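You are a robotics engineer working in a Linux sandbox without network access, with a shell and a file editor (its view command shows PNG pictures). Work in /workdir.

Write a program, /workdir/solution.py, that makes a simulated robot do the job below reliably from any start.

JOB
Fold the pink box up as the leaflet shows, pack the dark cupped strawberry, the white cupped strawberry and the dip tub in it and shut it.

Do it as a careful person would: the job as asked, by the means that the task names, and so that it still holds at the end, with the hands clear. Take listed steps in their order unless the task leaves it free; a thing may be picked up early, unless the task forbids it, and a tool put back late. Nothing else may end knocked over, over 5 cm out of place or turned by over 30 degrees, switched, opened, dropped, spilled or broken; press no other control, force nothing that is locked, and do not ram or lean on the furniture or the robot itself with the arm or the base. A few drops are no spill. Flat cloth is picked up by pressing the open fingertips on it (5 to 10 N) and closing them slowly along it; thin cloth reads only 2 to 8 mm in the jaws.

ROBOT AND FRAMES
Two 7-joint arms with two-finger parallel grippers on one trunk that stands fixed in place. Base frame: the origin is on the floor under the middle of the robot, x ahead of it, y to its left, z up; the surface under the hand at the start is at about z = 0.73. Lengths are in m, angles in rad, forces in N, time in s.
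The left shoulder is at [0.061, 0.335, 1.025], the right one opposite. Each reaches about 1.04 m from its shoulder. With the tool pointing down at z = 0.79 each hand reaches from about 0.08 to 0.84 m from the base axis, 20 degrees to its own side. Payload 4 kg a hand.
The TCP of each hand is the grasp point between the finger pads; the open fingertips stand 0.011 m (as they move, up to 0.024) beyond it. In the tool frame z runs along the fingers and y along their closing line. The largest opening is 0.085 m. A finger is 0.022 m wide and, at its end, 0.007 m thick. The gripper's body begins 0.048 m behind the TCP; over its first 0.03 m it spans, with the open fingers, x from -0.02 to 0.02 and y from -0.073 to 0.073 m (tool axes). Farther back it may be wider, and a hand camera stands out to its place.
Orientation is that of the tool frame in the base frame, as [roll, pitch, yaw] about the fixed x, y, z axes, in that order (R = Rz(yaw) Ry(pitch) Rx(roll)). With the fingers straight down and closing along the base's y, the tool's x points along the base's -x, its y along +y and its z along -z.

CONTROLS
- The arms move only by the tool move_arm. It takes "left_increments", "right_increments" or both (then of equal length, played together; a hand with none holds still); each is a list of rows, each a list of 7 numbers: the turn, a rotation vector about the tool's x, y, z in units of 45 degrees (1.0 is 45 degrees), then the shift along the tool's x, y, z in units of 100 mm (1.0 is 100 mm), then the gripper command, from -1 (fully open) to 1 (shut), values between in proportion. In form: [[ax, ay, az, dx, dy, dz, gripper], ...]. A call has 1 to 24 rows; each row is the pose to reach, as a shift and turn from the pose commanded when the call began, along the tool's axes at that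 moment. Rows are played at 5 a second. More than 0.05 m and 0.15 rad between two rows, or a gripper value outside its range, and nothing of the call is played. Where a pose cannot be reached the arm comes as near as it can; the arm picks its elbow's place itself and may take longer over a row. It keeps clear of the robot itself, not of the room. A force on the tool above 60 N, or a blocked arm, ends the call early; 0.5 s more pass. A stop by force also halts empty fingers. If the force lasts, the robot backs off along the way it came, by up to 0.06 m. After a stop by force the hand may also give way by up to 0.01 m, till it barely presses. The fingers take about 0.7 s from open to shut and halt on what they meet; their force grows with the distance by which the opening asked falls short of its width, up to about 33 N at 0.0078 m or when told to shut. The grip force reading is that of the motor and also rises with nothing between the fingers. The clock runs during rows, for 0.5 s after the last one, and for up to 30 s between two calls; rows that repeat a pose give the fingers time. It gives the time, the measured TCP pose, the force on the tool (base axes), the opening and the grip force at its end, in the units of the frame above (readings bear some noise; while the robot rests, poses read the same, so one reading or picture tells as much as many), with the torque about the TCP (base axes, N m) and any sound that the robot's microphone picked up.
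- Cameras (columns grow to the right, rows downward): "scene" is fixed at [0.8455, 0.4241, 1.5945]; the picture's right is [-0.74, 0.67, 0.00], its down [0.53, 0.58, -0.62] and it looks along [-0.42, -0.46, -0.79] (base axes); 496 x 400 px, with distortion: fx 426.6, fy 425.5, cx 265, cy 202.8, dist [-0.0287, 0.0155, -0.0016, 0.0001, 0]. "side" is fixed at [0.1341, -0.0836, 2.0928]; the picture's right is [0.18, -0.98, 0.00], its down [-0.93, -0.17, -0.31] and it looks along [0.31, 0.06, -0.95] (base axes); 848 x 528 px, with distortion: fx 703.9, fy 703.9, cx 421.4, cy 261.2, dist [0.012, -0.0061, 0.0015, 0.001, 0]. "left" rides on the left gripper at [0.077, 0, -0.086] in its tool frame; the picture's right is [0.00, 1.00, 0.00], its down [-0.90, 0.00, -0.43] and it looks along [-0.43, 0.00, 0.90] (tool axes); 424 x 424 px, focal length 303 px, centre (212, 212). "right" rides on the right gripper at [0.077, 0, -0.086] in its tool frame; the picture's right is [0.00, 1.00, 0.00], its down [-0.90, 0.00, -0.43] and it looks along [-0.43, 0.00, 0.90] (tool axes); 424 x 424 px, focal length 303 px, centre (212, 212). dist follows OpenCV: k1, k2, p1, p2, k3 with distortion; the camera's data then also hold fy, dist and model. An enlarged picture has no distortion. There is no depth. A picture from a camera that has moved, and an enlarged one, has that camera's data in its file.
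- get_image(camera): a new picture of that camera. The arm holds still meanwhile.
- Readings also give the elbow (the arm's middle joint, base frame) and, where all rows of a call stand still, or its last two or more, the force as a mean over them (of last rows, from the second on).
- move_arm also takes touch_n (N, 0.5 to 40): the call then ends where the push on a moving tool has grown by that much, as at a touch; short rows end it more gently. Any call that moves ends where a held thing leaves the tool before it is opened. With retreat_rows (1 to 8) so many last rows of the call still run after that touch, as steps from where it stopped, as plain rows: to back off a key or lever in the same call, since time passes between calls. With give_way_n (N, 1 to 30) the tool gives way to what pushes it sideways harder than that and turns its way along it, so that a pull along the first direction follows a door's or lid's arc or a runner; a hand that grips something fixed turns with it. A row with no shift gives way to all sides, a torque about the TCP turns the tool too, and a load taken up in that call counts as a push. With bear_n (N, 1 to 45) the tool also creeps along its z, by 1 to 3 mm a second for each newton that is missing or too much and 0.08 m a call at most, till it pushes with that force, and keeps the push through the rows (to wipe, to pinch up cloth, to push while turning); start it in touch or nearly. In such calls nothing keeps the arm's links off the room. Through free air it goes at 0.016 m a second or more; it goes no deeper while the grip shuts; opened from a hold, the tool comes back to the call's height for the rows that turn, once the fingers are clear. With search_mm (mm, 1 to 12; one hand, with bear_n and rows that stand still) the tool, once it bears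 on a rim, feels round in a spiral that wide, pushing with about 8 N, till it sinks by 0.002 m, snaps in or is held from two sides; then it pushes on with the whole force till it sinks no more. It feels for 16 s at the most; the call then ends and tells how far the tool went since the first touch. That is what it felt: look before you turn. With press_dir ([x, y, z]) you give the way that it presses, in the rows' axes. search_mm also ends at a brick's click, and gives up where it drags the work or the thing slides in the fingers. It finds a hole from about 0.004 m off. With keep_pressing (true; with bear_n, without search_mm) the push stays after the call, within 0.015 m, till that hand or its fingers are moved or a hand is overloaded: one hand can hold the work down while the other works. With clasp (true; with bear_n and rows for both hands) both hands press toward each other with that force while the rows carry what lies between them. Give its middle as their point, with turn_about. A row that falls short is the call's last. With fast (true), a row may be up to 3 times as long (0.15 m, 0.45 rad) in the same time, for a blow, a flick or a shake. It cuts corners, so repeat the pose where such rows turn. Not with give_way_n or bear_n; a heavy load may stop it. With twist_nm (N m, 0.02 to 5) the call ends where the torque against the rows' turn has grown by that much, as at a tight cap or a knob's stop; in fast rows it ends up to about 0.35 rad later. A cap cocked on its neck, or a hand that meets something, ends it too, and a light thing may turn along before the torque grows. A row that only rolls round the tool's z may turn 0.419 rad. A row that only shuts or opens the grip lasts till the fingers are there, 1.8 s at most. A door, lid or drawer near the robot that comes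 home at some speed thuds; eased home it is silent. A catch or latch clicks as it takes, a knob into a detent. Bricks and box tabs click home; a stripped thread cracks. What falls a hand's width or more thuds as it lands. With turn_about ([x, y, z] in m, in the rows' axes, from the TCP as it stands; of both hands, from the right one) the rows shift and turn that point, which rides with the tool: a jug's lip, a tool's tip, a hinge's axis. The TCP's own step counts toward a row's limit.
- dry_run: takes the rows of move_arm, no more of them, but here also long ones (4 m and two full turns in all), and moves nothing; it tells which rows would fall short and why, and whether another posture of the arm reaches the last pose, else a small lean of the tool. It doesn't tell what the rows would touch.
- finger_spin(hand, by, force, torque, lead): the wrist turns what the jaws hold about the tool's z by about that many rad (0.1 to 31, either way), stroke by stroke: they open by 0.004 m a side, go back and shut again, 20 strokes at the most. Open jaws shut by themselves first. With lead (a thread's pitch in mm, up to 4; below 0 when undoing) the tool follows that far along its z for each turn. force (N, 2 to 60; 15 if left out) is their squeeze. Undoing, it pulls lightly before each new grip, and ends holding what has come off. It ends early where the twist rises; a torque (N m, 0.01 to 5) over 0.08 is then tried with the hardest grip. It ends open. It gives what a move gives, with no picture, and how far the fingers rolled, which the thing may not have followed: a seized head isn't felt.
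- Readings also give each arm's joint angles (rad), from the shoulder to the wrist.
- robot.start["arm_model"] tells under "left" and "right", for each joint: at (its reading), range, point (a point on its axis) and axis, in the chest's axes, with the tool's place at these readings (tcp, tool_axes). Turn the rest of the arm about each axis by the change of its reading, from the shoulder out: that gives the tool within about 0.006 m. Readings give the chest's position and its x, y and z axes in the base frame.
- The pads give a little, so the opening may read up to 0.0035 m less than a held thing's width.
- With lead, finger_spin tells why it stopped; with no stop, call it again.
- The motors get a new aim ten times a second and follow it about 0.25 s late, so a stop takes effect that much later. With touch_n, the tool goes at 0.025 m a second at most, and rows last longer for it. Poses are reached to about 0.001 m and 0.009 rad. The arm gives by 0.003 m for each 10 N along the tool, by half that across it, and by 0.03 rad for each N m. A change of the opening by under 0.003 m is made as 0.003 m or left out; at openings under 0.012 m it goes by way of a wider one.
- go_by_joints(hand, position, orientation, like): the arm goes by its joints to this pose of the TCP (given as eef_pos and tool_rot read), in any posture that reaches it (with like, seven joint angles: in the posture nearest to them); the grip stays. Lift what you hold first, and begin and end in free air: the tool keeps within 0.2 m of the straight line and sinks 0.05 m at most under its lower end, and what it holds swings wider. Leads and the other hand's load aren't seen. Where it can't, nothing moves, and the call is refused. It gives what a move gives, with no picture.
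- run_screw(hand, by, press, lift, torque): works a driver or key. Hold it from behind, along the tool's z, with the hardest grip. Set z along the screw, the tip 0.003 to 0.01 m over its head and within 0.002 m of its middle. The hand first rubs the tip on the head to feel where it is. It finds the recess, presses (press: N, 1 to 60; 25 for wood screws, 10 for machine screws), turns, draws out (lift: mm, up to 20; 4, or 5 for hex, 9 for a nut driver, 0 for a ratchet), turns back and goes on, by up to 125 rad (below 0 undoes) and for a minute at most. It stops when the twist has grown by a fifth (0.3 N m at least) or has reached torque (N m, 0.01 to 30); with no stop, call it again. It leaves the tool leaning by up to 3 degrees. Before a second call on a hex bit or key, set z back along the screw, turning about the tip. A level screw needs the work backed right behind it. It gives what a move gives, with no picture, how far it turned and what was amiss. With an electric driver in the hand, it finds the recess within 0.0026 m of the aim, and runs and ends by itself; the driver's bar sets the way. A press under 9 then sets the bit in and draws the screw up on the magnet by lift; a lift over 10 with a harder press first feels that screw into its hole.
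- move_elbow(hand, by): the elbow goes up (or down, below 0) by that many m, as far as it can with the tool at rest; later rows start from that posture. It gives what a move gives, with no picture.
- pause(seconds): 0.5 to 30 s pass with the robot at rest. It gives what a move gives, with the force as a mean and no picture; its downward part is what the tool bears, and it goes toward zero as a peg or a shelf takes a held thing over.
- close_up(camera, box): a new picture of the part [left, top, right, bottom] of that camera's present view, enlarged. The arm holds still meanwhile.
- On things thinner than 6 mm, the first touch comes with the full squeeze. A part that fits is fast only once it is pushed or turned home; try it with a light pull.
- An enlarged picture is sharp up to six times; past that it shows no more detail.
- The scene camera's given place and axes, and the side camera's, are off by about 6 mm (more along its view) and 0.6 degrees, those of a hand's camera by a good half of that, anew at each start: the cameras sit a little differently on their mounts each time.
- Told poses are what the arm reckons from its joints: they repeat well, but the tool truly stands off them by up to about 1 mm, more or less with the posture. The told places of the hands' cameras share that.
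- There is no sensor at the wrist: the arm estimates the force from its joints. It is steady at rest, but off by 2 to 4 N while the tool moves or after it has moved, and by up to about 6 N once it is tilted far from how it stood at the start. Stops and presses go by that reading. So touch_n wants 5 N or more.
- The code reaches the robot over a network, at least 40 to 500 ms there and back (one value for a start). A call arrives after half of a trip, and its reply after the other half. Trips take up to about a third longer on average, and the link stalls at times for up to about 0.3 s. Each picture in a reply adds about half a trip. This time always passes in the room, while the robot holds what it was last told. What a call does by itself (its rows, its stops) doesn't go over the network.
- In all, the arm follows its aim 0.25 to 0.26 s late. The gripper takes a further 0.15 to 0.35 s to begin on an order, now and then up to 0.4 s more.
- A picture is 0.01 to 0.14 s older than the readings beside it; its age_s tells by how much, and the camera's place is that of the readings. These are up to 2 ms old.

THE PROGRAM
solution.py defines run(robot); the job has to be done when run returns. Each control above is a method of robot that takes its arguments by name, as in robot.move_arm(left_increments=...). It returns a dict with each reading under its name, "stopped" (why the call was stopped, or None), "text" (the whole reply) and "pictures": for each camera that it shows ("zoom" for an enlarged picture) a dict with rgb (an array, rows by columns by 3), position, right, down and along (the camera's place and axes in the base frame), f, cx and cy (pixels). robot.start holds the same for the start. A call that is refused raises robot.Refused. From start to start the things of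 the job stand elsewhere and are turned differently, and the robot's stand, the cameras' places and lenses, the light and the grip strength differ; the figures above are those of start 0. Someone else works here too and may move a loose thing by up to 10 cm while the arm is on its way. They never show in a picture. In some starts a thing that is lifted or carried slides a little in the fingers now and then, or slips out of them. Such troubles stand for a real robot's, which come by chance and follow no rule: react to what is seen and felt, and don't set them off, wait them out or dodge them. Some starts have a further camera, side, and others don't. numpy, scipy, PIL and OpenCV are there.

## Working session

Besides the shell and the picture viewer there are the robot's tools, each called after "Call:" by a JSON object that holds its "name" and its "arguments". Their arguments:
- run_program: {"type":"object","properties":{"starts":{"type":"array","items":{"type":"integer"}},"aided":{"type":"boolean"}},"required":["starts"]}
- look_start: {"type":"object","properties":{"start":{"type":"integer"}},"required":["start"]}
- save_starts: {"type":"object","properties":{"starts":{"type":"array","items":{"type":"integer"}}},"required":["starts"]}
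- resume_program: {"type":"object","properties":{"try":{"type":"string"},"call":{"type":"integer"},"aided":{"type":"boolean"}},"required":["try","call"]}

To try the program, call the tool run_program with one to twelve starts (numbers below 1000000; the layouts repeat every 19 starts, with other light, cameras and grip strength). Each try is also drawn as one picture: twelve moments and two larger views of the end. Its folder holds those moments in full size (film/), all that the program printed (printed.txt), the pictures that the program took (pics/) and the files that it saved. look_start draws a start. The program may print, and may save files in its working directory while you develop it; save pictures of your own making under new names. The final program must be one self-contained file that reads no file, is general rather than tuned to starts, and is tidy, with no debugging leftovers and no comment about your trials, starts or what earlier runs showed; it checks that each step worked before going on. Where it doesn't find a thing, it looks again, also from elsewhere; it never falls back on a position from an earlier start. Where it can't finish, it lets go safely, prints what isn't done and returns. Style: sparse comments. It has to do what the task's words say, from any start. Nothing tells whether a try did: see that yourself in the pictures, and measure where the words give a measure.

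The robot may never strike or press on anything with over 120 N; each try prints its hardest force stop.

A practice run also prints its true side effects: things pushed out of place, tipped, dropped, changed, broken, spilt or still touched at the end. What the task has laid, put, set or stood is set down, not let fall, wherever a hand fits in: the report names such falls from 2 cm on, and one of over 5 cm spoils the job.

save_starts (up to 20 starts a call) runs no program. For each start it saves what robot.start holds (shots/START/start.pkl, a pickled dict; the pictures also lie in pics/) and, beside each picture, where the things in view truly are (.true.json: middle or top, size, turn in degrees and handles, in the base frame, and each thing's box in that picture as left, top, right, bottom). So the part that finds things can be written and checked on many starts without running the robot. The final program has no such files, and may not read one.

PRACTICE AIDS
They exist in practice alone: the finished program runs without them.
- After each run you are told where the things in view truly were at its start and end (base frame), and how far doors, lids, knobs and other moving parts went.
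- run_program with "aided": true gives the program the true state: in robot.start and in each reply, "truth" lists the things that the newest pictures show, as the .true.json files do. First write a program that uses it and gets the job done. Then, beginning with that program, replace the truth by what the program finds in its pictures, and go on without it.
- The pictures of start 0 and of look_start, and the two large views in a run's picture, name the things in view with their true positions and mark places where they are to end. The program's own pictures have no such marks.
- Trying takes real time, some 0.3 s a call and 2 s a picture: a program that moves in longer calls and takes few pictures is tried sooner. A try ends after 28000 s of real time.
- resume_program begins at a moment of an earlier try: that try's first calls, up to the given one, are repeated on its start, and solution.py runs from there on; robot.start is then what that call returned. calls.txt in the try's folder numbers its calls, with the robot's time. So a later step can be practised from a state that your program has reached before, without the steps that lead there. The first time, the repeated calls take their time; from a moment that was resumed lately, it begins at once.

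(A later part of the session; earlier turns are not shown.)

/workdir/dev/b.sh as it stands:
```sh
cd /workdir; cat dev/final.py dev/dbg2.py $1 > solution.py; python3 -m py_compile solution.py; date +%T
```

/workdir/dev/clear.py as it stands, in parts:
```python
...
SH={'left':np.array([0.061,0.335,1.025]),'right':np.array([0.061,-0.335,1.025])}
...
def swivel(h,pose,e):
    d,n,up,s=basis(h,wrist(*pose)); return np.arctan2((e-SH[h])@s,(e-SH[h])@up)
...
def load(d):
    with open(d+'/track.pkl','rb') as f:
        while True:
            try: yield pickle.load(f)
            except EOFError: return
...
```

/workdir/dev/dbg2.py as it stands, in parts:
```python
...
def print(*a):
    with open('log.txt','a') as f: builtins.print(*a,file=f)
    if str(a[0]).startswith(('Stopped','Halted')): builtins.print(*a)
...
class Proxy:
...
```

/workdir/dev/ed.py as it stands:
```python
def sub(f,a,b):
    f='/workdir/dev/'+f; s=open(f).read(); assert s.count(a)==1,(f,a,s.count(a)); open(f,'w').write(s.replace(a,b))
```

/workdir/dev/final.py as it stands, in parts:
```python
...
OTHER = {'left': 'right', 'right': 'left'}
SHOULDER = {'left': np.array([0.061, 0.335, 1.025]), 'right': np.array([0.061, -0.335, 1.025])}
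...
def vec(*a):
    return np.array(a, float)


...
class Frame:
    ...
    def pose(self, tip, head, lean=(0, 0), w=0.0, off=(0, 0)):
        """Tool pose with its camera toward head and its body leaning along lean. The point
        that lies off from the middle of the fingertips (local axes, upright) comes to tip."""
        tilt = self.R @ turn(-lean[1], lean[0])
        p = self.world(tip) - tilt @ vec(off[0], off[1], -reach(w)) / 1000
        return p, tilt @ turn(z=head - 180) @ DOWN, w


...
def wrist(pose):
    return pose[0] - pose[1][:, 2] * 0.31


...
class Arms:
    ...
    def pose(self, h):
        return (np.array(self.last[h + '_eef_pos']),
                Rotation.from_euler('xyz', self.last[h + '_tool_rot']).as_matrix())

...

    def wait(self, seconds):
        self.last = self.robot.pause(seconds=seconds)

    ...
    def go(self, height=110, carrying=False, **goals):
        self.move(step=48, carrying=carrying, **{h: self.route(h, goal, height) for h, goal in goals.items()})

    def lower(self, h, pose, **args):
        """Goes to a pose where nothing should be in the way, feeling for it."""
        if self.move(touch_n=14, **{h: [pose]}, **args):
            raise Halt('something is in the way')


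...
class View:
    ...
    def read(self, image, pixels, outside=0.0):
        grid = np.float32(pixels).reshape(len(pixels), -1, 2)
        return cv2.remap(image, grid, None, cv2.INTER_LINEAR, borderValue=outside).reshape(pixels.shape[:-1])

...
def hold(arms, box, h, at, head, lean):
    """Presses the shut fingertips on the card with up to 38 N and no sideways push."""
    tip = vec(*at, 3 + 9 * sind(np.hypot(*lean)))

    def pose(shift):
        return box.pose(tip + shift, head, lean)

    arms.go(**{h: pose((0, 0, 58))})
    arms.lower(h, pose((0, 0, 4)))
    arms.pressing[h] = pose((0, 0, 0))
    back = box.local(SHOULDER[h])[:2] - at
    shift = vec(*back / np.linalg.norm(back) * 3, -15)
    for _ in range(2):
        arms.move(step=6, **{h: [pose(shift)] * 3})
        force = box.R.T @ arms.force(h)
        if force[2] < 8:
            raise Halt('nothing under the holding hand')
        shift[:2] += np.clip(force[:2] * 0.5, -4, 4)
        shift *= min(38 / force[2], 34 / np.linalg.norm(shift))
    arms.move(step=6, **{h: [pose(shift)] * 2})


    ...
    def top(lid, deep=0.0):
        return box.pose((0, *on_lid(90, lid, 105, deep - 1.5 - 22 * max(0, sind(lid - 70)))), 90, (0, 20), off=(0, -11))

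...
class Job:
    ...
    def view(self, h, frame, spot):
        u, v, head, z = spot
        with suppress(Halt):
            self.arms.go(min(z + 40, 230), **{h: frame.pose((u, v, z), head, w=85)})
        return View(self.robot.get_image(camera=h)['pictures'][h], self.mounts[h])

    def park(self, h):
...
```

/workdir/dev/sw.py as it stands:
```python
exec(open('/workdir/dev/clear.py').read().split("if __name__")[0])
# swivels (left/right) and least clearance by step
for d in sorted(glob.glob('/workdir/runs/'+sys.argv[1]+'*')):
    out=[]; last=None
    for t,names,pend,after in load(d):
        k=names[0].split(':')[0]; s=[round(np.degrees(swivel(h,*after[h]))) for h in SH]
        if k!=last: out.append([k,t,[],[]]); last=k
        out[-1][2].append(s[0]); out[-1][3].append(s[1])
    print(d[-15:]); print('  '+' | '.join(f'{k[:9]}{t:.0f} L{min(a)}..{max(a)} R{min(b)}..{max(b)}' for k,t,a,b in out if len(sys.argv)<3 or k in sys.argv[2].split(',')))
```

```bash
cd /workdir && python3 dev/sw.py 089; cat dev/clear.py; ls runs/089_start571913 | head -30; head -30 runs/089_start571913/calls.txt; python3 dev/sw.py 087; python3 dev/sw.py 084
```

```text
089_start571913
  park7 L3..3 R-22..-22 | find_blan10 L14..48 R-45..-17 | slide35 L32..43 R-41..-39 | look45 L37..38 R-39..-39 | hold49 L37..37 R-35..-34 | look57 L37..37 R-35..-35 | raise_sid60 L20..23 R-35..-35 | look87 L-27..-27 R-35..-35 | let_go89 L-27..-27 R-35..-35 | look90 L-25..-25 R-35..-35 | hold92 L-25..-25 R-35..-32 | look99 L-25..-25 R-32..-32 | raise_sid102 L-46..-41 R-32..-32 | look128 L-38..-38 R-32..-32 | let_go131 L-38..-38 R-32..-32 | look132 L-37..-37 R-32..-32 | hold134 L-37..-37 R-31..-30 | look142 L-38..-38 R-31..-31 | turn_ear145 L-44..-29 R-31..-31 | look160 L-34..-34 R-31..-31 | turn_ear162 L-22..-13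 R-32..-31 | look177 L-14..-14 R-32..-32 | let_go180 L-14..-14 R-31..-31 | look182 L-14..-14 R-33..-33 | hold186 L-26..-25 R-34..-33 | look194 L-26..-26 R-34..-34 | turn_ear196 L-26..-26 R-31..-29 | look211 L-26..-26 R-34..-34 | turn_ear213 L-26..-26 R-41..-31 | look229 L-26..-26 R-32..-32 | nudge_sid232 L-26..-26 R-39..-39 | look237 L-26..-26 R-31..-31 | nudge_sid239 L-26..-26 R-30..-30 | look245 L-26..-26 R-31..-31 | raise_fro248 L-26..-26 R-28..-17 | look281 L-26..-26 R-47..-47 | roll_fron285 L-26..-26 R-30..-26 | press_rim306 L-26..-25 R-29..-28 | look314 L-25..-25 R-45..-45 | let_go316 L-25..-25 R-45..-45 | look319 L-14..-14 R-45..-45 | hold321 L-14..-14 R-40..-40 | look330 L-14..-14 R-40..-40 | scoop_lid334 L-76..-30 R-40..-39 | pinch354 L-74..-74 R-39..-39 | raise_lid361 L-38..-35 R-39..-39 | back_off366 L-35..-35 R-39..-39 | look371 L-13..-13 R-39..-39 | raise_lid377 L-53..-53 R-39..-39 | pinch380 L-54..-54 R-39..-39 | raise_lid386 L-22..-22 R-39..-39 | back_off388 L-23..-22 R-39..-39 | look393 L-5..-5 R-39..-39 | raise_lid399 L-28..-26 R-39..-39 | pinch402 L-30..-30 R-39..-39 | raise_lid408 L-9..-9 R-39..-39 | back_off410 L-33..-9 R-39..-39 | look416 L-12..-12 R-39..-39 | fold_wing422 L-53..-52 R-39..-39 | pinch426 L-52..-52 R-39..-39 | fold_wing433 L-67..-65 R-39..-39 | look441 L-12..-12 R-39..-39 | fold_wing447 L-37..-33 R-39..-39 | pinch451 L-41..-41 R-39..-39 | fold_wing458 L-30..-22 R-39..-39 | look464 L-10..-10 R-39..-39 | fold_flap470 L-35..-34 R-39..-39 | pinch473 L-37..-37 R-39..-39 | fold_flap482 L-42..13 R-39..-39 | back_off494 L-42..-42 R-39..-39 | push_lid496 L-42..-42 R-39..-39 | back_off496 L-42..-42 R-39..-39 | look498 L-42..-42 R-39..-39 | push_lid499 L-42..-42 R-39..-39 | back_off500 L-42..-42 R-39..-39 | look502 L-42..-42 R-39..-39 | push_lid503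 L-42..-42 R-39..-39 | back_off504 L-42..-42 R-39..-39 | look505 L-42..-42 R-39..-39 | push_lid507 L-42..-42 R-39..-39 | back_off508 L-42..-42 R-39..-39 | look509 L-42..-42 R-39..-39 | let_go512 L-42..-42 R-40..-40 | back_off512 L-42..-41 R-40..-40 | park519 L-26..-26 R-39..-27
import sys,glob,pickle,numpy as np
from scipy.spatial.transform import Rotation
SH={'left':np.array([0.061,0.335,1.025]),'right':np.array([0.061,-0.335,1.025])}
def basis(h,w):
    n=w-SH[h]; d=np.linalg.norm(n); n=n/d; up=np.array([0,0,1.])-n*n[2]; up/=np.linalg.norm(up); return d,n,up,np.cross(n,up)
def wrist(p,R): return p-R[:,2]*0.312
def swivel(h,pose,e):
    d,n,up,s=basis(h,wrist(*pose)); return np.arctan2((e-SH[h])@s,(e-SH[h])@up)
def spheres(h,p,R,sw):
    w=wrist(p,R); d,n,up,s=basis(h,w); a=(0.421**2-0.314**2+d*d)/(2*d); r=np.sqrt(max(0.421**2-a*a,0))
    e=SH[h]+n*a+r*(up*np.cos(sw)+s*np.sin(sw))
    P=np.r_[np.linspace(SH[h],e,15),np.linspace(e,w,12),np.linspace(w,p-R[:,2]*0.075,10),[p+R@(0.077,0,-0.086),p+R@(0.055,0.025,-0.165),p+R@(0.055,-0.025,-0.165),p+R@(0,0.035,-0.05),p+R@(0,-0.035,-0.05),p]]
    return P,np.r_[[0.05]*15,[0.046]*12,[0.046]*7,[0.04]*3,0.028,0.025,0.025,0.025,0.025,0.02]
PART=['upper']*15+['fore']*12+['wrist']*7+['grip']*3+['cam']*3+['finger']*3
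def load(d):
    with open(d+'/track.pkl','rb') as f:
        while True:
            try: yield pickle.load(f)
            except EOFError: return
if __name__=='__main__':
  lim=float(sys.argv[2]) if len(sys.argv)>2 else 40
  for d in sorted(glob.glob('/workdir/runs/'+sys.argv[1]+'*')):
    best={}
    for t,names,pend,after in load(d):
        n=max(len(pend[h]) for h in SH if h in pend)
        sw={h:(swivel(h,*pend['before'][h]),swivel(h,*after[h])) for h in SH}
        for i in range(n):
            S=[spheres(h,*(pend[h][i][:2] if h in pend and i<n-1 else after[h][0]),sw[h][0]+(sw[h][1]-sw[h][0])*(i+1)/n) for h in SH]
            D=np.linalg.norm(S[0][0][:,None]-S[1][0],axis=2)-S[0][1][:,None]-S[1][1]
            a,b=np.unravel_index(D.argmin(),D.shape); key=names[0].split(':')[0]+('<'+names[1].split(':')[0] if names[0].startswith(('look','hold')) else '')
            if D.min()*1000<min(lim,best.get(key,(1e9,))[0]): best[key]=(D.min()*1000,f'{PART[a]}/{PART[b]} t{t:.0f} r{i+1}/{n}')
    print(d.split('/')[-1],' | '.join(f'{k} {v[0]:.0f} {v[1]}' for k,v in best.items()))
calls.txt
film
film.png
log.txt
pics
printed.txt
solution.py
track.pkl
v001.pkl
v002.pkl
v003.pkl
v004.pkl
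v005.pkl
v006.pkl
v007.pkl
v008.pkl
v009.pkl
v010.pkl
v011.pkl
v012.pkl
v013.pkl
v014.pkl
v015.pkl
v016.pkl
v017.pkl
v018.pkl
v019.pkl
v020.pkl
v021.pkl
v022.pkl
1 6.7 s move_arm
2 9.7 s move_arm
3 9.7 s get_image
4 12.5 s move_arm
5 12.5 s get_image
6 17.9 s move_arm
7 18.7 s move_arm
8 18.7 s get_image
9 21.3 s move_arm
10 25.2 s move_arm
11 25.3 s get_image
12 27.7 s move_arm
13 27.7 s get_image
14 32.9 s move_arm
15 33.0 s get_image
16 35.4 s move_arm
17 37.4 s move_arm
18 41.1 s move_arm
19 42.9 s move_arm
20 45.3 s move_arm
21 45.3 s get_image
22 47.0 s move_arm
23 47.1 s get_image
24 49.1 s move_arm
25 51.8 s move_arm
26 53.6 s move_arm
27 54.7 s move_arm
28 55.7 s move_arm
29 57.0 s move_arm
30 57.1 s get_image
s/087_start2851
  park7 L-12..-12 R-5..-5 | find_blan10 L-4..26 R-19..7 | look36 L24..24 R-19..-19 | hold38 L24..24 R-3..7 | look46 L24..24 R7..7 | raise_sid50 L16..21 R7..8 | look75 L26..26 R7..7 | let_go78 L26..26 R2..2 | look79 L26..26 R2..2 | hold81 L26..26 R-5..3 | look89 L26..26 R3..3 | raise_sid91 L29..33 R3..3 | look117 L25..25 R3..3 | let_go119 L25..25 R-2..-2 | look121 L25..25 R-1..-1 | hold122 L25..25 R-4..4 | look131 L25..25 R4..4 | turn_ear133 L22..32 R4..4 | look149 L24..24 R4..4 | turn_ear151 L17..22 R4..4 | look166 L24..24 R4..4 | let_go169 L24..24 R0..0 | look172 L24..24 R-15..-15 | hold174 L15..17 R-15..-15 | look183 L15..15 R-15..-15 | turn_ear186 L15..15 R-14..-8 | look202 L15..15 R-15..-15 | turn_ear204 L15..15 R-20..-17 | look219 L15..15 R-15..-15 | nudge_sid222 L15..15 R-19..-19 | look227 L15..15 R-15..-15 | nudge_sid230 L15..15 R-14..-14 | look235 L15..15 R-15..-15 | raise_fro239 L15..15 R0..3 | look272 L15..15 R-12..-12 | roll_fron276 L15..15 R1..1 | press_rim302 L15..15 R1..1 | look309 L15..15 R-12..-12 | let_go311 L17..17 R-12..-12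 | look314 L21..21 R-11..-11 | hold316 L21..21 R-2..2 | look324 L21..21 R2..2 | scoop_lid328 L-10..8 R2..2 | pinch348 L-10..-9 R2..2 | raise_lid355 L-4..6 R2..2 | look375 L12..12 R2..2 | fold_wing379 L-6..-6 R2..2 | pinch381 L-7..-6 R2..2 | fold_wing388 L-16..-16 R2..2 | look397 L11..11 R2..2 | fold_wing403 L0..0 R2..2 | pinch407 L-2..-2 R2..2 | fold_wing414 L5..6 R2..2 | look421 L13..13 R2..2 | fold_flap427 L-2..-1 R2..2 | pinch430 L-2..-2 R2..2 | fold_flap437 L20..45 R2..2 | push_lid452 L27..30 R2..3 | look472 L29..29 R2..2 | let_go474 L29..29 R0..0 | look477 L29..29 R-12..-12 | survey481 L29..29 R-9..-5 | hover490 L29..29 R3..3 | grasp496 L29..29 R-22..-21 | carry504 L29..29 R-12..-12 | look505 L29..29 R-12..-12 | look_507 L29..29 R-12..-12 | set_down511 L29..29 R-12..-12 | pack514 L29..30 R-12..-12 | look521 L30..30 R-25..-25 | hover525 L30..30 R-10..-10 | survey529 L30..30 R-17..-9 | hover534 L30..30 R-20..-20 | grasp536 L30..30 R-19..-18 | carry545 L30..30 R-4..-4 | look546 L30..30 R-4..-4 | look_548 L30..30 R-4..-4 | set_down552 L30..30 R-4..-4 | pack554 L30..30 R-4..-4 | look561 L30..30 R-18..-18 | hover565 L30..30 R-3..-3 | survey569 L30..30 R-16..-13 | hover573 L30..30 R-9..-9 | grasp575 L30..30 R-9..-9 | carry582 L30..30 R-5..-5 | look583 L29..29 R-5..-5 | carry586 L29..29 R-5..-5 | set_down587 L29..29 R-5..-5 | look594 L29..29 R-21..-21 | shut604 L-44..-44 R-6..-6 | tuck_wing607 L-65..-63 R-14..-7 | shut625 L-61..-61 R-7..-7 | look628 L-61..-61 R-17..-17 | shut_lid632 L-46..-44 R-6..-4 | look649 L-39..-39 R-4..-4 | park653 L-41..-41 R-5..-4
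s/087_start3802
  park7 L-9..-9 R-13..-13 | find_blan10 L2..11 R-27..-5 | slide43 L11..17 R-24..-22 | look54 L15..15 R-25..-25 | slide57 L13..15 R-24..-22 | look68 L14..14 R-24..-24 | slide71 L12..14 R-24..-19 | look82 L11..12 R-21..-21 | hold88 L12..12 R-13..-9 | look97 L12..12 R-13..-13 | raise_sid100 L7..11 R-13..-13 | look128 L13..13 R-13..-13 | let_go131 L13..13 R-11..-11 | look133 L13..13 R-11..-11 | hold136 L14..14 R-12..-11 | look146 L13..13 R-12..-12 | raise_sid149 L18..21 R-12..-12 | look177 L13..13 R-12..-12 | let_go180 L13..13 R-11..-11 | look182 L13..13 R-11..-11 | hold184 L13..13 R-17..-15 | look194 L13..13 R-17..-17 | turn_ear197 L13..21 R-17..-17 | look214 L13..13 R-17..-17 | turn_ear217 L8..11 R-17..-17 | look234 L12..12 R-17..-17 | let_go237 L12..12 R-16..-16 | look240 L12..12 R-28..-28 | hold243 L3..7 R-29..-28 | look253 L3..3 R-29..-29 | turn_ear256 L3..3 R-30..-27 | look273 L3..3 R-29..-29 | turn_ear276 L3..3 R-37..-32 | look293 L3..3 R-27..-27 | nudge_sid296 L2..3 R-36..-35 | look303 L2..2 R-27..-27 | nudge_sid306 L2..2 R-30..-29 | look312 L2..2 R-27..-27 | raise_fro317 L2..3 R-13..-4 | look353 L3..3 R-20..-20 | roll_fron357 L3..3 R-12..-9 | press_rim383 L2..3 R-11..-11 | look391 L3..3 R-17..-17 | let_go394 L4..4 R-17..-17 | look397 L9..9 R-17..-17 | hold401 L9..9 R-14..-13 | look410 L9..9 R-13..-13 | scoop_lid415 L-21..1 R-13..-13 | pinch436 L-20..-20 R-13..-13 | raise_lid443 L-13..-7 R-13..-13 | look466 L0..0 R-13..-13 | fold_wing471 L-18..-18 R-13..-13 | pinch473 L-20..-19 R-13..-13 | fold_wing481 L-30..-29 R-13..-13 | look490 L-1..-1 R-13..-13 | fold_wing495 L-16..-16 R-13..-13 | pinch498 L-21..-21 R-13..-13 | fold_wing506 L-11..-7 R-13..-13 | look513 L-4..-4 R-13..-13 | fold_flap520 L-14..-13 R-13..-13 | pinch523 L-15..-15 R-13..-13 | fold_flap531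 L2..12 R-13..-13 | push_lid548 L8..13 R-13..-12 | look570 L8..8 R-13..-13 | let_go574 L8..8 R-13..-13 | look577 L8..8 R-18..-18 | survey581 L8..8 R-19..-10 | hover589 L8..8 R-12..-12 | grasp591 L8..8 R-11..-9 | carry600 L8..8 R-9..-9 | look601 L8..8 R-9..-9 | look_604 L8..8 R-9..-9 | set_down609 L8..8 R-9..-8 | pack612 L7..8 R-8..-8 | look620 L7..7 R-18..-18 | survey624 L7..7 R-18..-10 | hover632 L7..7 R-14..-14 | grasp635 L7..7 R-14..-11 | carry643 L7..7 R-8..-8 | look644 L8..8 R-8..-8 | carry648 L8..8 R-7..-7 | set_down650 L8..8 R-8..-7 | look658 L8..8 R-18..-18 | survey662 L8..8 R-19..-11 | hover672 L8..8 R-9..-9 | grasp674 L8..8 R-10..-9 | carry683 L8..8 R-13..-13 | look684 L8..8 R-13..-13 | carry688 L8..8 R-13..-13 | set_down689 L8..8 R-13..-12 | look697 L8..8 R-25..-25 | shut707 L-26..-26 R-7..-7 | tuck_wing710 L-56..-55 R-24..-13 | shut730 L-51..-51 R-13..-13 | look734 L-50..-50 R-22..-22 | shut_lid739 L-33..-31 R-13..-12 | look758 L-26..-26 R-13..-13 | park763 L-25..-25 R-13..-11
s/087_start9508
  park8 L-2..-2 R3..5 | find_blan14 L7..34 R3..34 | look46 L37..37 R3..3 | hold49 L37..37 R17..20 | look58 L37..37 R20..20 | raise_sid62 L33..37 R20..20 | look89 L36..36 R20..20 | raise_sid92 L34..36 R20..20 | look111 L36..36 R20..20 | let_go114 L36..36 R19..19 | look116 L37..37 R19..19 | hold118 L37..37 R16..20 | look128 L37..37 R20..20 | raise_sid130 L41..44 R19..20 | look159 L36..36 R20..20 | let_go162 L36..36 R18..18 | look164 L36..36 R18..18 | hold166 L36..36 R16..20 | look176 L36..36 R20..20 | turn_ear178 L36..43 R20..20 | look196 L36..36 R20..20 | turn_ear200 L31..33 R20..20 | look217 L35..35 R20..20 | let_go220 L35..35 R18..18 | look223 L35..35 R7..7 | hold226 L26..27 R7..7 | look236 L26..26 R7..7 | turn_ear238 L26..26 R6..16 | look255 L26..26 R9..9 | turn_ear258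 L26..26 R4..12 | look275 L26..26 R8..8 | nudge_sid278 L26..26 R11..11 | look284 L26..26 R8..8 | nudge_sid287 L26..26 R8..8 | look293 L26..26 R8..8 | raise_fro297 L26..26 R21..25 | look332 L26..26 R11..11 | roll_fron337 L26..26 R25..27 | press_rim360 L26..26 R25..26 | look368 L26..26 R11..11 | let_go371 L27..27 R11..11 | look374 L31..31 R11..11 | hold377 L31..31 R25..26 | look388 L31..31 R26..26 | scoop_lid392 L-3..15 R26..26 | pinch413 L-2..-2 R26..26 | raise_lid421 L1..11 R26..26 | look442 L10..10 R26..26 | fold_wing447 L0..0 R26..26 | pinch450 L-2..-2 R26..26 | fold_wing457 L-9..-8 R26..26 | look466 L9..9 R26..26 | fold_wing473 L6..6 R26..26 | pinch477 L5..5 R25..25 | fold_wing485 L8..9 R26..26 | look493 L20..20 R25..25 | fold_flap499 L11..12 R25..25 | pinch503 L12..12 R25..25 | fold_flap510 L34..53 R25..25 | push_lid527 L33..42 R25..27 | look549 L38..38 R25..25 | let_go552 L38..38 R24..24 | look555 L38..38 R13..13 | survey559 L38..38 R7..11 | hover568 L38..38 R18..18 | grasp570 L38..38 R17..17 | carry578 L38..38 R28..28 | look580 L38..38 R28..28 | carry583 L38..38 R27..27 | set_down585 L38..38 R26..27 | look592 L38..38 R10..10 | survey597 L38..38 R5..6 | hover605 L38..38 R12..12 | grasp607 L38..38 R12..13 | carry615 L38..38 R21..21 | look616 L38..38 R21..21 | look_619 L38..38 R21..21 | set_down624 L38..38 R21..21 | pack627 L37..38 R21..21 | look634 L37..37 R6..6 | hover639 L37..37 R21..21 | survey644 L37..37 R4..15 | hover654 L37..37 R13..13 | grasp656 L37..37 R12..13 | carry664 L37..37 R18..18 | look666 L37..37 R18..18 | carry669 L37..37 R17..17 | set_down670 L37..37 R17..17 | look678 L37..37 R3..3 | shut690 L-37..-37 R9..9 | tuck_wing694 L-64..-63 R5..14 | shut712 L-58..-58 R10..10 | look715 L-58..-58 R3..3 | shut_lid720 L-41..-39 R11..13 | look740 L-35..-35 R13..13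 | park745 L-42..-42 R3..13
s/087_start9511
  park8 L-12..-12 R3..5 | find_blan14 L-5..23 R2..34 | look41 L21..21 R2..2 | hold43 L21..21 R14..17 | look52 L21..21 R17..17 | raise_sid55 L15..19 R17..17 | look81 L23..23 R17..17 | let_go84 L23..23 R16..16 | look85 L23..23 R16..16 | hold87 L23..23 R13..17 | look96 L23..23 R17..17 | raise_sid98 L27..30 R17..17 | look123 L23..23 R17..17 | raise_sid126 L26..29 R17..17 | look142 L23..23 R17..17 | let_go145 L23..23 R15..15 | look146 L23..23 R15..15 | hold148 L23..23 R15..17 | look157 L23..23 R17..17 | turn_ear160 L20..30 R17..17 | look176 L23..23 R17..17 | turn_ear179 L16..18 R17..17 | look194 L22..22 R17..17 | let_go197 L22..22 R15..15 | look199 L22..22 R5..5 | hold203 L12..14 R5..5 | look211 L12..12 R5..5 | turn_ear213 L12..12 R4..12 | look229 L12..12 R5..5 | turn_ear232 L12..12 R2..7 | look247 L12..12 R6..6 | nudge_sid249 L12..12 R5..6 | look255 L12..12 R5..5 | nudge_sid257 L12..12 R5..5 | look263 L12..12 R5..5 | raise_fro267 L12..12 R20..23 | look300 L12..12 R8..8 | raise_fro304 L12..12 R23..26 | look338 L12..12 R10..10 | roll_fron342 L12..12 R24..26 | press_rim363 L12..12 R26..26 | look371 L12..12 R10..10 | let_go373 L13..13 R10..10 | look376 L20..20 R10..10 | hold378 L20..20 R22..24 | look389 L20..20 R24..24 | scoop_lid393 L-15..6 R24..24 | pinch412 L-14..-14 R24..24 | raise_lid419 L-9..3 R24..24 | look439 L9..9 R24..24 | fold_wing443 L-11..-11 R24..24 | pinch445 L-11..-11 R24..24 | fold_wing453 L-21..-21 R24..24 | look461 L9..9 R24..24 | fold_wing468 L-3..-3 R24..24 | pinch471 L-6..-6 R24..24 | fold_wing478 L1..3 R24..24 | look485 L10..10 R24..24 | fold_flap491 L-5..-4 R24..24 | pinch494 L-5..-5 R24..24 | fold_flap501 L17..39 R24..24 | push_lid516 L23..26 R24..25 | look536 L27..27 R24..24 | let_go539 L27..27 R23..23 | look542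 L27..27 R11..11 | survey546 L27..27 R5..21 | hover563 L27..27 R8..8 | grasp564 L27..27 R7..7 | carry572 L27..27 R25..25 | look573 L26..26 R25..25 | carry576 L26..26 R24..24 | set_down577 L26..26 R24..26 | look584 L26..26 R11..11 | survey588 L26..26 R4..7 | hover595 L26..26 R8..8 | grasp596 L26..26 R7..7 | carry603 L26..26 R25..25 | look605 L26..26 R25..25 | carry608 L26..26 R25..25 | set_down609 L26..26 R25..25 | look616 L26..26 R11..11 | survey620 L26..26 R5..6 | hover625 L26..26 R14..14 | grasp626 L26..26 R14..14 | carry633 L26..26 R24..24 | look634 L26..26 R24..24 | look_636 L26..26 R24..24 | set_down640 L26..26 R24..24 | pack642 L26..26 R24..24 | look649 L26..26 R10..10 | hover654 L26..26 R26..26 | grasp655 L26..26 R25..26 | carry661 L26..26 R25..25 | look662 L26..26 R25..25 | carry665 L26..26 R26..26 | set_down667 L26..26 R25..25 | look674 L26..26 R11..11 | shut684 L-43..-43 R19..19 | tuck_wing687 L-64..-62 R13..25 | shut703 L-59..-59 R17..17 | look707 L-59..-59 R10..10 | shut_lid711 L-40..-38 R17..20 | look728 L-32..-32 R20..20 | park732 L-31..-31 R6..20
< truncated lines 103-108 >
...k601 L-45..-45 R-23..-23 | shut_lid605 L-31..-30 R-12..-10 | look622 L-24..-24 R-10..-10 | park625 L-16..-16 R-10..-7
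s/084_start3802
  park8 L-9..-9 R-13..-13 | find_blan11 L2..11 R-27..-5 | slide43 L11..17 R-24..-22 | look54 L15..15 R-24..-24 | slide58 L13..15 R-24..-22 | look69 L14..14 R-24..-24 | slide72 L11..13 R-24..-19 | look83 L11..12 R-22..-22 | hold88 L12..12 R-13..-9 | look98 L12..12 R-13..-13 | raise_sid101 L7..11 R-13..-13 | look129 L13..13 R-13..-13 | raise_sid132 L8..13 R-13..-13 | look160 L15..15 R-13..-13 | let_go163 L15..15 R-11..-11 | look165 L16..16 R-11..-11 | hold168 L15..15 R-13..-11 | look177 L15..15 R-13..-13 | raise_sid180 L20..24 R-13..-12 | look209 L15..15 R-13..-13 | let_go212 L15..15 R-11..-11 | look214 L15..15 R-11..-11 | hold216 L15..15 R-15..-12 | look226 L15..15 R-15..-15 | turn_ear229 L14..23 R-15..-15 | look246 L15..15 R-15..-15 | turn_ear249 L9..12 R-15..-15 | look266 L13..13 R-15..-15 | let_go269 L13..13 R-13..-13 | look272 L13..13 R-25..-25 | hold275 L5..8 R-25..-25 | look285 L5..5 R-25..-25 | turn_ear288 L5..5 R-27..-22 | look305 L5..5 R-25..-25 | turn_ear308 L5..5 R-34..-29 | look324 L5..5 R-24..-24 | nudge_sid328 L5..5 R-33..-33 | look335 L5..5 R-23..-23 | nudge_sid338 L5..5 R-26..-26 | look344 L5..5 R-24..-24 | raise_fro348 L5..5 R-13..-3 | look385 L5..5 R-18..-18 | roll_fron389 L5..5 R-11..-8 | press_rim414 L5..5 R-10..-10 | look422 L5..5 R-15..-15 | let_go425 L6..6 R-15..-15 | look428 L10..10 R-15..-15 | hold433 L10..10 R24..34 | look442 L11..11 R34..34 | scoop_lid447 L-19..3 R34..34 | pinch468 L-18..-18 R34..34 | raise_lid476 L-12..-6 R34..34 | look498 L1..1 R34..34 | fold_wing503 L-15..-15 R34..34 | pinch505 L-17..-16 R34..34 | fold_wing513 L-27..-26 R34..34 | look522 L0..0 R34..34 | fold_wing527 L-10..-10 R34..34 | pinch530 L-14..-14 R34..34 | fold_wing538 L-6..-3 R34..34 | look545 L-1..-1 R34..34 | fold_flap550 L-18..-18 R34..34 | pinch552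 L-19..-19 R34..34 | fold_flap560 L6..20 R34..34 | push_lid576 L7..11 R34..35 | look598 L7..7 R34..34 | let_go602 L7..7 R31..31 | look607 L7..7 R-25..-25 | survey611 L7..7 R-24..-13 | hover619 L7..7 R-14..-14 | grasp621 L7..7 R-13..-12 | carry630 L7..7 R-12..-12 | look632 L7..7 R-12..-12 | carry635 L7..7 R-12..-12 | set_down637 L7..7 R-13..-13 | look645 L7..7 R-22..-22 | survey649 L7..7 R-22..-13 | hover657 L7..7 R-17..-17 | grasp659 L7..7 R-17..-14 | carry667 L7..7 R-11..-11 | look668 L7..7 R-11..-11 | carry672 L7..7 R-11..-11 | set_down673 L7..7 R-11..-10 | look681 L7..7 R-22..-22 | survey685 L7..8 R-22..-13 | hover695 L7..7 R-11..-11 | grasp697 L7..7 R-12..-10 | carry705 L7..7 R-16..-16 | look707 L7..7 R-16..-16 | carry710 L7..7 R-15..-15 | set_down712 L7..8 R-15..-15 | look720 L7..7 R-28..-28 | shut724 L7..7 R-9..-9 | tuck_wing728 L-14..-12 R-27..-19 | shut746 L-8..-8 R-20..-20 | look750 L-8..-8 R-26..-26 | shut_lid755 L-8..-4 R-19..-16 | look774 L0..0 R-19..-19 | park779 L2..2 R-19..-14
s/084_start9508
  park9 L-2..-2 R3..6 | find_blan15 L7..34 R3..33 | look46 L37..37 R4..4 | hold49 L37..37 R17..20 | look58 L37..37 R20..20 | raise_sid62 L33..37 R20..20 | look90 L36..36 R20..20 | let_go93 L36..36 R19..19 | look95 L37..37 R19..19 | hold98 L37..37 R16..19 | look107 L37..37 R19..19 | raise_sid110 L41..44 R19..19 | look138 L36..36 R19..19 | let_go141 L36..36 R19..19 | look143 L36..36 R19..19 | hold145 L36..36 R17..20 | look155 L36..36 R20..20 | turn_ear158 L35..44 R20..20 | look174 L36..36 R20..20 | turn_ear177 L30..32 R20..20 | look195 L34..34 R20..20 | let_go198 L34..34 R18..18 | look201 L34..34 R7..7 | hold204 L25..27 R7..7 | look214 L25..25 R7..7 | turn_ear217 L25..26 R6..17 | look234 L26..26 R9..9 | turn_ear237 L26..26 R4..11 | look254 L26..26 R9..9 | nudge_sid257 L26..26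 R10..11 | look263 L26..26 R9..9 | nudge_sid266 L26..26 R8..9 | look272 L26..26 R8..8 | raise_fro276 L26..26 R21..26 | look311 L26..26 R10..10 | roll_fron316 L26..26 R25..26 | press_rim340 L26..26 R26..26 | look348 L26..26 R11..11 | let_go350 L26..26 R11..11 | look354 L30..30 R11..11 | hold356 L30..30 R17..18 | look366 L31..31 R18..18 | scoop_lid370 L-3..15 R18..18 | pinch391 L-2..-2 R18..18 | raise_lid398 L1..11 R18..18 | look420 L9..9 R18..18 | fold_wing424 L0..0 R18..18 | pinch427 L-2..-2 R18..18 | fold_wing435 L-10..-8 R18..18 | look444 L9..9 R18..18 | fold_wing451 L5..6 R18..18 | pinch455 L4..4 R18..18 | fold_wing463 L8..8 R18..18 | look469 L19..19 R18..18 | fold_flap476 L11..11 R18..18 | pinch479 L10..10 R18..18 | fold_flap487 L37..55 R18..18 | push_lid505 L31..38 R18..19 | look527 L34..34 R18..18 | let_go530 L34..34 R18..18 | look533 L34..34 R14..14 | survey537 L34..34 R8..11 | hover544 L34..34 R19..19 | grasp546 L34..34 R18..19 | carry554 L34..34 R29..29 | look555 L35..35 R29..29 | carry558 L35..35 R28..28 | set_down560 L35..35 R28..29 | look568 L35..35 R11..11 | survey572 L35..35 R7..8 | hover579 L35..35 R15..15 | grasp582 L35..35 R13..14 | carry589 L35..35 R23..23 | look590 L35..35 R23..23 | carry594 L35..35 R23..23 | set_down596 L35..35 R22..22 | look603 L35..35 R8..8 | survey607 L34..35 R3..14 | hover617 L34..34 R11..11 | grasp618 L34..34 R11..11 | carry626 L34..34 R15..15 | look628 L34..34 R15..15 | carry631 L34..34 R15..15 | set_down633 L34..34 R15..15 | look640 L34..34 R2..2 | shut645 L34..34 R7..7 | tuck_wing650 L7..8 R5..11 | shut667 L8..8 R5..5 | look671 L8..8 R0..0 | shut_lid676 L7..9 R8..11 | look694 L13..13 R11..11 | park699 L7..7 R2..11
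s/084_start9510
  park9 L-19..-19 R3..5 | find_blan15 L-6..11 R3..35 | slide47 L5..11 R5..9 | look58 L10..10 R5..5 | slide62 L6..9 R6..8 | look73 L9..9 R6..6 | slide76 L5..7 R6..7 | look87 L7..8 R6..6 | hold92 L7..7 R17..21 | look102 L7..7 R21..21 | raise_sid105 L5..7 R21..21 | look133 L9..9 R21..21 | let_go136 L9..9 R19..19 | look138 L9..9 R19..19 | hold141 L9..9 R16..20 | look151 L9..9 R20..20 | raise_sid154 L12..14 R20..20 | look183 L9..9 R20..20 | let_go186 L9..9 R18..18 | look188 L9..9 R18..18 | hold191 L9..9 R17..21 | look201 L9..9 R21..21 | turn_ear204 L9..14 R21..21 | look221 L9..9 R21..21 | turn_ear224 L2..7 R21..21 | look241 L8..8 R21..21 | let_go244 L7..7 R19..19 | look247 L7..7 R7..7 | hold250 L-6..-1 R7..7 | look260 L-6..-6 R7..7 | turn_ear262 L-6..-6 R5..15 | look279 L-6..-6 R7..7 | turn_ear282 L-6..-6 R1..8 | look299 L-6..-6 R6..6 | nudge_sid302 L-6..-6 R8..8 | look309 L-6..-6 R7..7 | nudge_sid312 L-6..-6 R6..7 | look318 L-6..-6 R5..5 | raise_fro323 L-6..-6 R17..21 | look360 L-6..-6 R9..9 | roll_fron364 L-6..-6 R22..24 | press_rim392 L-6..-6 R23..24 | look400 L-6..-6 R9..9 | let_go404 L-4..-4 R9..9 | look407 L6..6 R9..9 | hold410 L6..6 R13..13 | look421 L6..6 R13..13 | scoop_lid425 L-32..-3 R13..13 | pinch446 L-31..-31 R13..13 | raise_lid454 L-22..-11 R13..13 | look476 L-3..-3 R13..13 | fold_wing481 L-27..-27 R13..13 | pinch484 L-28..-28 R13..13 | fold_wing491 L-39..-38 R13..13 | look500 L-4..-4 R13..13 | fold_wing507 L-10..-9 R13..13 | pinch511 L-15..-15 R13..13 | fold_wing519 L-8..-4 R13..13 | look526 L2..2 R13..13 | fold_flap533 L-10..-9 R13..13 | pinch537 L-11..-11 R13..13 | fold_flap544 L13..29 R13..13 | push_lid561 L13..19 R13..14 | look583 L11..11 R13..13 | let_go586 L11..11 R13..13 | look590 L11..11 R13..13 | survey594 L11..11 R7..21 | hover611 L11..11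 R8..8 | grasp613 L11..11 R8..9 | carry622 L11..11 R29..29 | look623 L12..12 R29..29 | carry627 L12..12 R28..28 | set_down628 L12..12 R28..29 | look636 L12..12 R11..11 | survey641 L12..12 R6..18 | hover654 L12..12 R5..5 | grasp656 L12..12 R5..6 | carry665 L12..12 R25..25 | look666 L12..12 R25..25 | carry670 L12..12 R24..24 | set_down672 L12..12 R23..23 | look680 L12..12 R9..9 | survey684 L12..12 R2..4 | hover690 L12..12 R8..8 | grasp692 L12..12 R8..9 | carry700 L12..12 R18..18 | look701 L12..12 R18..18 | carry705 L12..12 R19..19 | set_down706 L12..12 R18..19 | look714 L12..12 R5..5 | shut719 L12..12 R10..10 | tuck_wing723 L1..2 R10..16 | shut741 L3..3 R10..10 | look745 L3..3 R5..5 | shut_lid750 L1..4 R13..17 | look769 L8..8 R16..16 | park774 L1..1 R4..16
s/084_start9511
  park8 L-12..-12 R3..5 | find_blan13 L-6..23 R2..34 | look41 L21..21 R2..2 | hold43 L21..22 R14..18 | look51 L22..22 R18..18 | raise_sid55 L15..19 R18..18 | look81 L23..23 R18..18 | let_go84 L23..23 R16..16 | look85 L23..23 R16..16 | hold87 L23..23 R14..17 | look96 L23..23 R17..17 | raise_sid98 L26..30 R17..17 | look123 L24..24 R17..17 | raise_sid126 L26..30 R17..17 | look151 L23..23 R17..17 | let_go154 L23..23 R16..16 | look155 L23..23 R16..16 | hold157 L23..23 R14..17 | look166 L23..23 R17..17 | turn_ear168 L20..29 R17..17 | look184 L22..22 R17..17 | turn_ear187 L16..18 R17..17 | look203 L22..22 R17..17 | let_go205 L22..22 R16..16 | look208 L22..22 R5..5 | hold210 L12..14 R5..5 | look219 L12..12 R5..5 | turn_ear222 L12..12 R4..13 | look238 L12..12 R7..7 | turn_ear240 L12..12 R2..7 | look255 L12..12 R6..6 | nudge_sid258 L12..12 R6..7 | look263 L12..12 R6..6 | nudge_sid266 L12..12 R5..6 | look271 L12..12 R5..5 | raise_fro275 L12..12 R21..23 | look308 L12..12 R8..8 | raise_fro312 L12..12 R23..26 | look346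 L12..12 R9..9 | roll_fron350 L12..12 R25..27 | press_rim373 L12..12 R26..27 | look380 L12..12 R10..10 | let_go382 L13..13 R10..10 | look385 L19..19 R10..10 | hold388 L19..19 R15..15 | look397 L19..19 R15..15 | scoop_lid401 L-15..6 R15..15 | pinch420 L-14..-14 R15..15 | raise_lid428 L-9..2 R15..15 | look448 L8..8 R15..15 | fold_wing452 L-11..-11 R15..15 | pinch455 L-12..-12 R15..15 | fold_wing462 L-21..-21 R15..15 | look471 L8..8 R15..15 | fold_wing477 L-3..-3 R15..15 | pinch480 L-5..-5 R15..15 | fold_wing488 L1..3 R15..15 | look494 L9..9 R15..15 | fold_flap500 L-9..-9 R15..15 | pinch503 L-10..-10 R15..15 | fold_flap511 L13..30 R15..15 | push_lid526 L13..15 R15..16 | look546 L16..16 R15..15 | let_go549 L16..16 R15..15 | look552 L16..16 R11..11 | survey556 L16..16 R5..7 | hover562 L16..16 R8..8 | grasp563 L16..16 R7..7 | carry570 L16..16 R25..25 | look572 L16..16 R25..25 | carry574 L16..16 R25..25 | set_down576 L16..16 R24..26 | look583 L16..16 R10..10 | survey587 L16..16 R4..7 | hover592 L16..16 R8..8 | grasp593 L16..16 R6..7 | carry601 L16..16 R25..25 | look602 L16..16 R25..25 | carry605 L16..16 R24..24 | set_down606 L16..16 R25..25 | look613 L16..16 R10..10 | survey617 L16..16 R5..6 | hover622 L16..16 R13..13 | grasp623 L16..16 R13..13 | carry630 L16..16 R24..24 | look631 L16..16 R24..24 | carry634 L16..16 R25..25 | set_down635 L16..16 R24..25 | look642 L16..16 R10..10 | shut646 L16..16 R18..18 | tuck_wing651 L-22..-19 R13..20 | shut668 L-17..-17 R13..13 | look672 L-17..-17 R8..8 | shut_lid676 L-11..-9 R16..18 | look693 L-3..-3 R18..18 | park697 L-1..-1 R5..18
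s/084_start9515
  park7 L-12..-12 R-7..-7 | find_blan11 L-3..19 R-25..3 | look40 L18..18 R-25..-25 | hold43 L18..18 R-12..-8 | look52 L18..18 R-8..-8 | raise_sid55 L12..16 R-8..-8 | look82 L20..20 R-8..-8 | let_go85 L20..20 R-10..-10 | look87 L20..20 R-10..-10 | hold90 L20..20 R-13..-10 | look98 L20..20 R-10..-10 | raise_sid101 L25..28 R-10..-9 | look130 L20..20 R-10..-10 | let_go133 L20..20 R-11..-11 | look134 L19..19 R-11..-11 | hold136 L19..19 R-13..-9 | look145 L19..19 R-9..-9 | turn_ear148 L18..27 R-9..-9 | look164 L19..19 R-9..-9 | turn_ear166 L13..16 R-9..-9 | look182 L18..18 R-9..-9 | let_go185 L18..18 R-11..-11 | look188 L18..18 R-22..-22 | hold191 L9..11 R-22..-22 | look201 L9..9 R-22..-22 | turn_ear204 L9..9 R-19..-16 | look220 L9..9 R-22..-22 | turn_ear222 L9..9 R-26..-23 | look238 L9..9 R-21..-21 | nudge_sid241 L9..9 R-26..-25 | look247 L9..9 R-21..-21 | nudge_sid250 L9..9 R-19..-19 | look256 L9..9 R-22..-22 | raise_fro260 L9..9 R-4..-1 | look294 L9..9 R-20..-20 | roll_fron298 L9..9 R-4..-4 | press_rim322 L9..9 R-4..-3 | look330 L9..9 R-17..-17 | let_go332 L11..11 R-17..-17 | look335 L15..15 R-17..-17 | hold338 L15..15 R2..20 | look348 L15..15 R20..20 | scoop_lid352 L-16..5 R20..20 | pinch372 L-15..-15 R20..20 | raise_lid379 L-9..-2 R20..20 | look400 L3..3 R20..20 | fold_wing404 L-11..-11 R20..20 | pinch406 L-13..-13 R20..20 | fold_wing414 L-23..-22 R20..20 | look422 L2..2 R20..20 | fold_wing429 L-2..-1 R20..20 | pinch432 L-5..-5 R20..20 | fold_wing440 L0..2 R20..20 | look447 L4..4 R20..20 | fold_flap453 L-7..-7 R20..20 | pinch456 L-8..-8 R20..20 | fold_flap464 L16..34 R20..20 | push_lid480 L16..21 R20..22 | look501 L16..16 R20..20 | let_go504 L16..16 R10..10 | look507 L16..16 R-18..-18 | survey511 L16..16 R-14..-8 | hover520 L16..16 R-4..-4 | grasp522 L16..16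 R-4..-4 | carry529 L16..16 R-6..-6 | look531 L16..16 R-6..-6 | carry534 L16..16 R-6..-6 | set_down536 L16..16 R-6..-6 | look543 L16..16 R-18..-18 | survey547 L16..16 R-15..-7 | hover555 L16..16 R-6..-6 | grasp557 L16..16 R-6..-5 | carry564 L16..16 R-10..-10 | look565 L16..16 R-10..-10 | carry568 L16..16 R-9..-9 | set_down570 L16..16 R-9..-9 | look577 L16..16 R-25..-25 | survey581 L16..16 R-20..-12 | hover592 L16..16 R-10..-10 | grasp593 L16..16 R-10..-9 | carry599 L16..16 R-11..-11 | set_down601 L16..16 R-11..-11 | pack603 L15..16 R-11..-10 | look610 L15..15 R-28..-28 | survey614 L15..15 R-22..-12 | hover620 L15..15 R-14..-14 | grasp621 L15..15 R-14..-13 | carry629 L15..15 R-13..-13 | look630 L16..16 R-13..-13 | carry633 L16..16 R-12..-12 | set_down635 L16..16 R-12..-12 | look642 L16..16 R-27..-27 | shut646 L16..16 R-11..-11 | tuck_wing651 L-7..-6 R-14..-9 | shut670 L-3..-3 R-10..-10 | look673 L-3..-3 R-21..-21 | shut_lid678 L-4..0 R-11..-9 | look696 L5..5 R-10..-10 | park699 L1..1 R-10..-6
```

```bash
cd /workdir && cp dev/final.py dev/final_088.py && python3 - <<'EOF'
import sys; sys.path.insert(0,'dev')
from ed import sub
sub('final.py','''    def wait(self, seconds):
''','''    def raise_elbow(self, h):
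        """The elbow drifts about the line from shoulder to wrist, into the other arm's way; this sets it on top."""
        side = np.cross(wrist(self.aim[h]) - SHOULDER[h], (0, 0, 1))
        if abs((self.last[h + '_elbow'] - SHOULDER[h]) @ side) > 0.11 * np.linalg.norm(side):
            with suppress(self.robot.Refused):
                self.last = self.robot.move_elbow(hand=h, by=0.2)

    def wait(self, seconds):
''')
sub('final.py','''    arms.go(**{h: pose((0, 0, 58))})
    arms.lower(h, pose((0, 0, 4)))
''','''    arms.go(**{h: pose((0, 0, 58))})
    arms.raise_elbow(h)
    arms.lower(h, pose((0, 0, 4)))
''')
sub('final.py','''            self.arms.go(min(z + 40, 230), **{h: frame.pose((u, v, z), head, w=85)})
''','''            self.arms.go(min(z + 40, 230), **{h: frame.pose((u, v, z), head, w=85)})
        self.arms.raise_elbow(h)
''')
EOF
cat >> dev/dbg2.py <<'EOF'
def _me(s,**k):
    h=k['hand']; b=dict(s.a.last); r=s.r.move_elbow(**k)
    def sw(L):
        p=np.array(L[h+'_eef_pos']); R=Rotation.from_euler('xyz',L[h+'_tool_rot']).as_matrix(); n=wrist((p,R))-SHOULDER[h]; n/=np.linalg.norm(n)
        up=vec(0,0,1)-n*n[2]; up/=np.linalg.norm(up); e=np.array(L[h+'_elbow'])-SHOULDER[h]; return round(np.degrees(np.arctan2(e@np.cross(n,up),e@up)))
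    print('   elbow',h,b['time'],r['time'],sw(b),'->',sw(r),'moved',(np.array(r[h+'_eef_pos'])-b[h+'_eef_pos'])*1000,'q',np.array(b[h+'_joint angles']),np.array(r[h+'_joint angles']),r['stopped'],'F',r[OTHER[h]+'_contact_force'])
    return r
Proxy.move_elbow=_me
EOF
cat > dev/sw2.py <<'EOF'
exec(open('/workdir/dev/clear.py').read().split("if __name__")[0])
# swivel ranges over the whole run and in the lid steps
for d in sorted(glob.glob('/workdir/runs/'+sys.argv[1]+'*')):
    ph={}
    for t,names,pend,after in load(d):
        k=names[0].split(':')[0]; s=[round(np.degrees(swivel(h,*after[h]))) for h in SH]
        g='lid' if k in('scoop_lid','raise_lid','fold_wing','fold_flap','push_lid') else 'shut' if k in('tuck_wings','shut_lid') else 'pack' if k in('grasp','carry','survey','hover') else 'body' if k in('raise_side','turn_ear','nudge_side','raise_front','roll_front') else None
        if g: ph.setdefault(g,[]).append(s)
    print(d.split('/')[-1],' | '.join(f'{g} L{min(a[0] for a in v)}..{max(a[0] for a in v)} R{min(a[1] for a in v)}..{max(a[1] for a in v)}' for g,v in ph.items()))
EOF
sh dev/b.sh
```

```text
09:52:30
```

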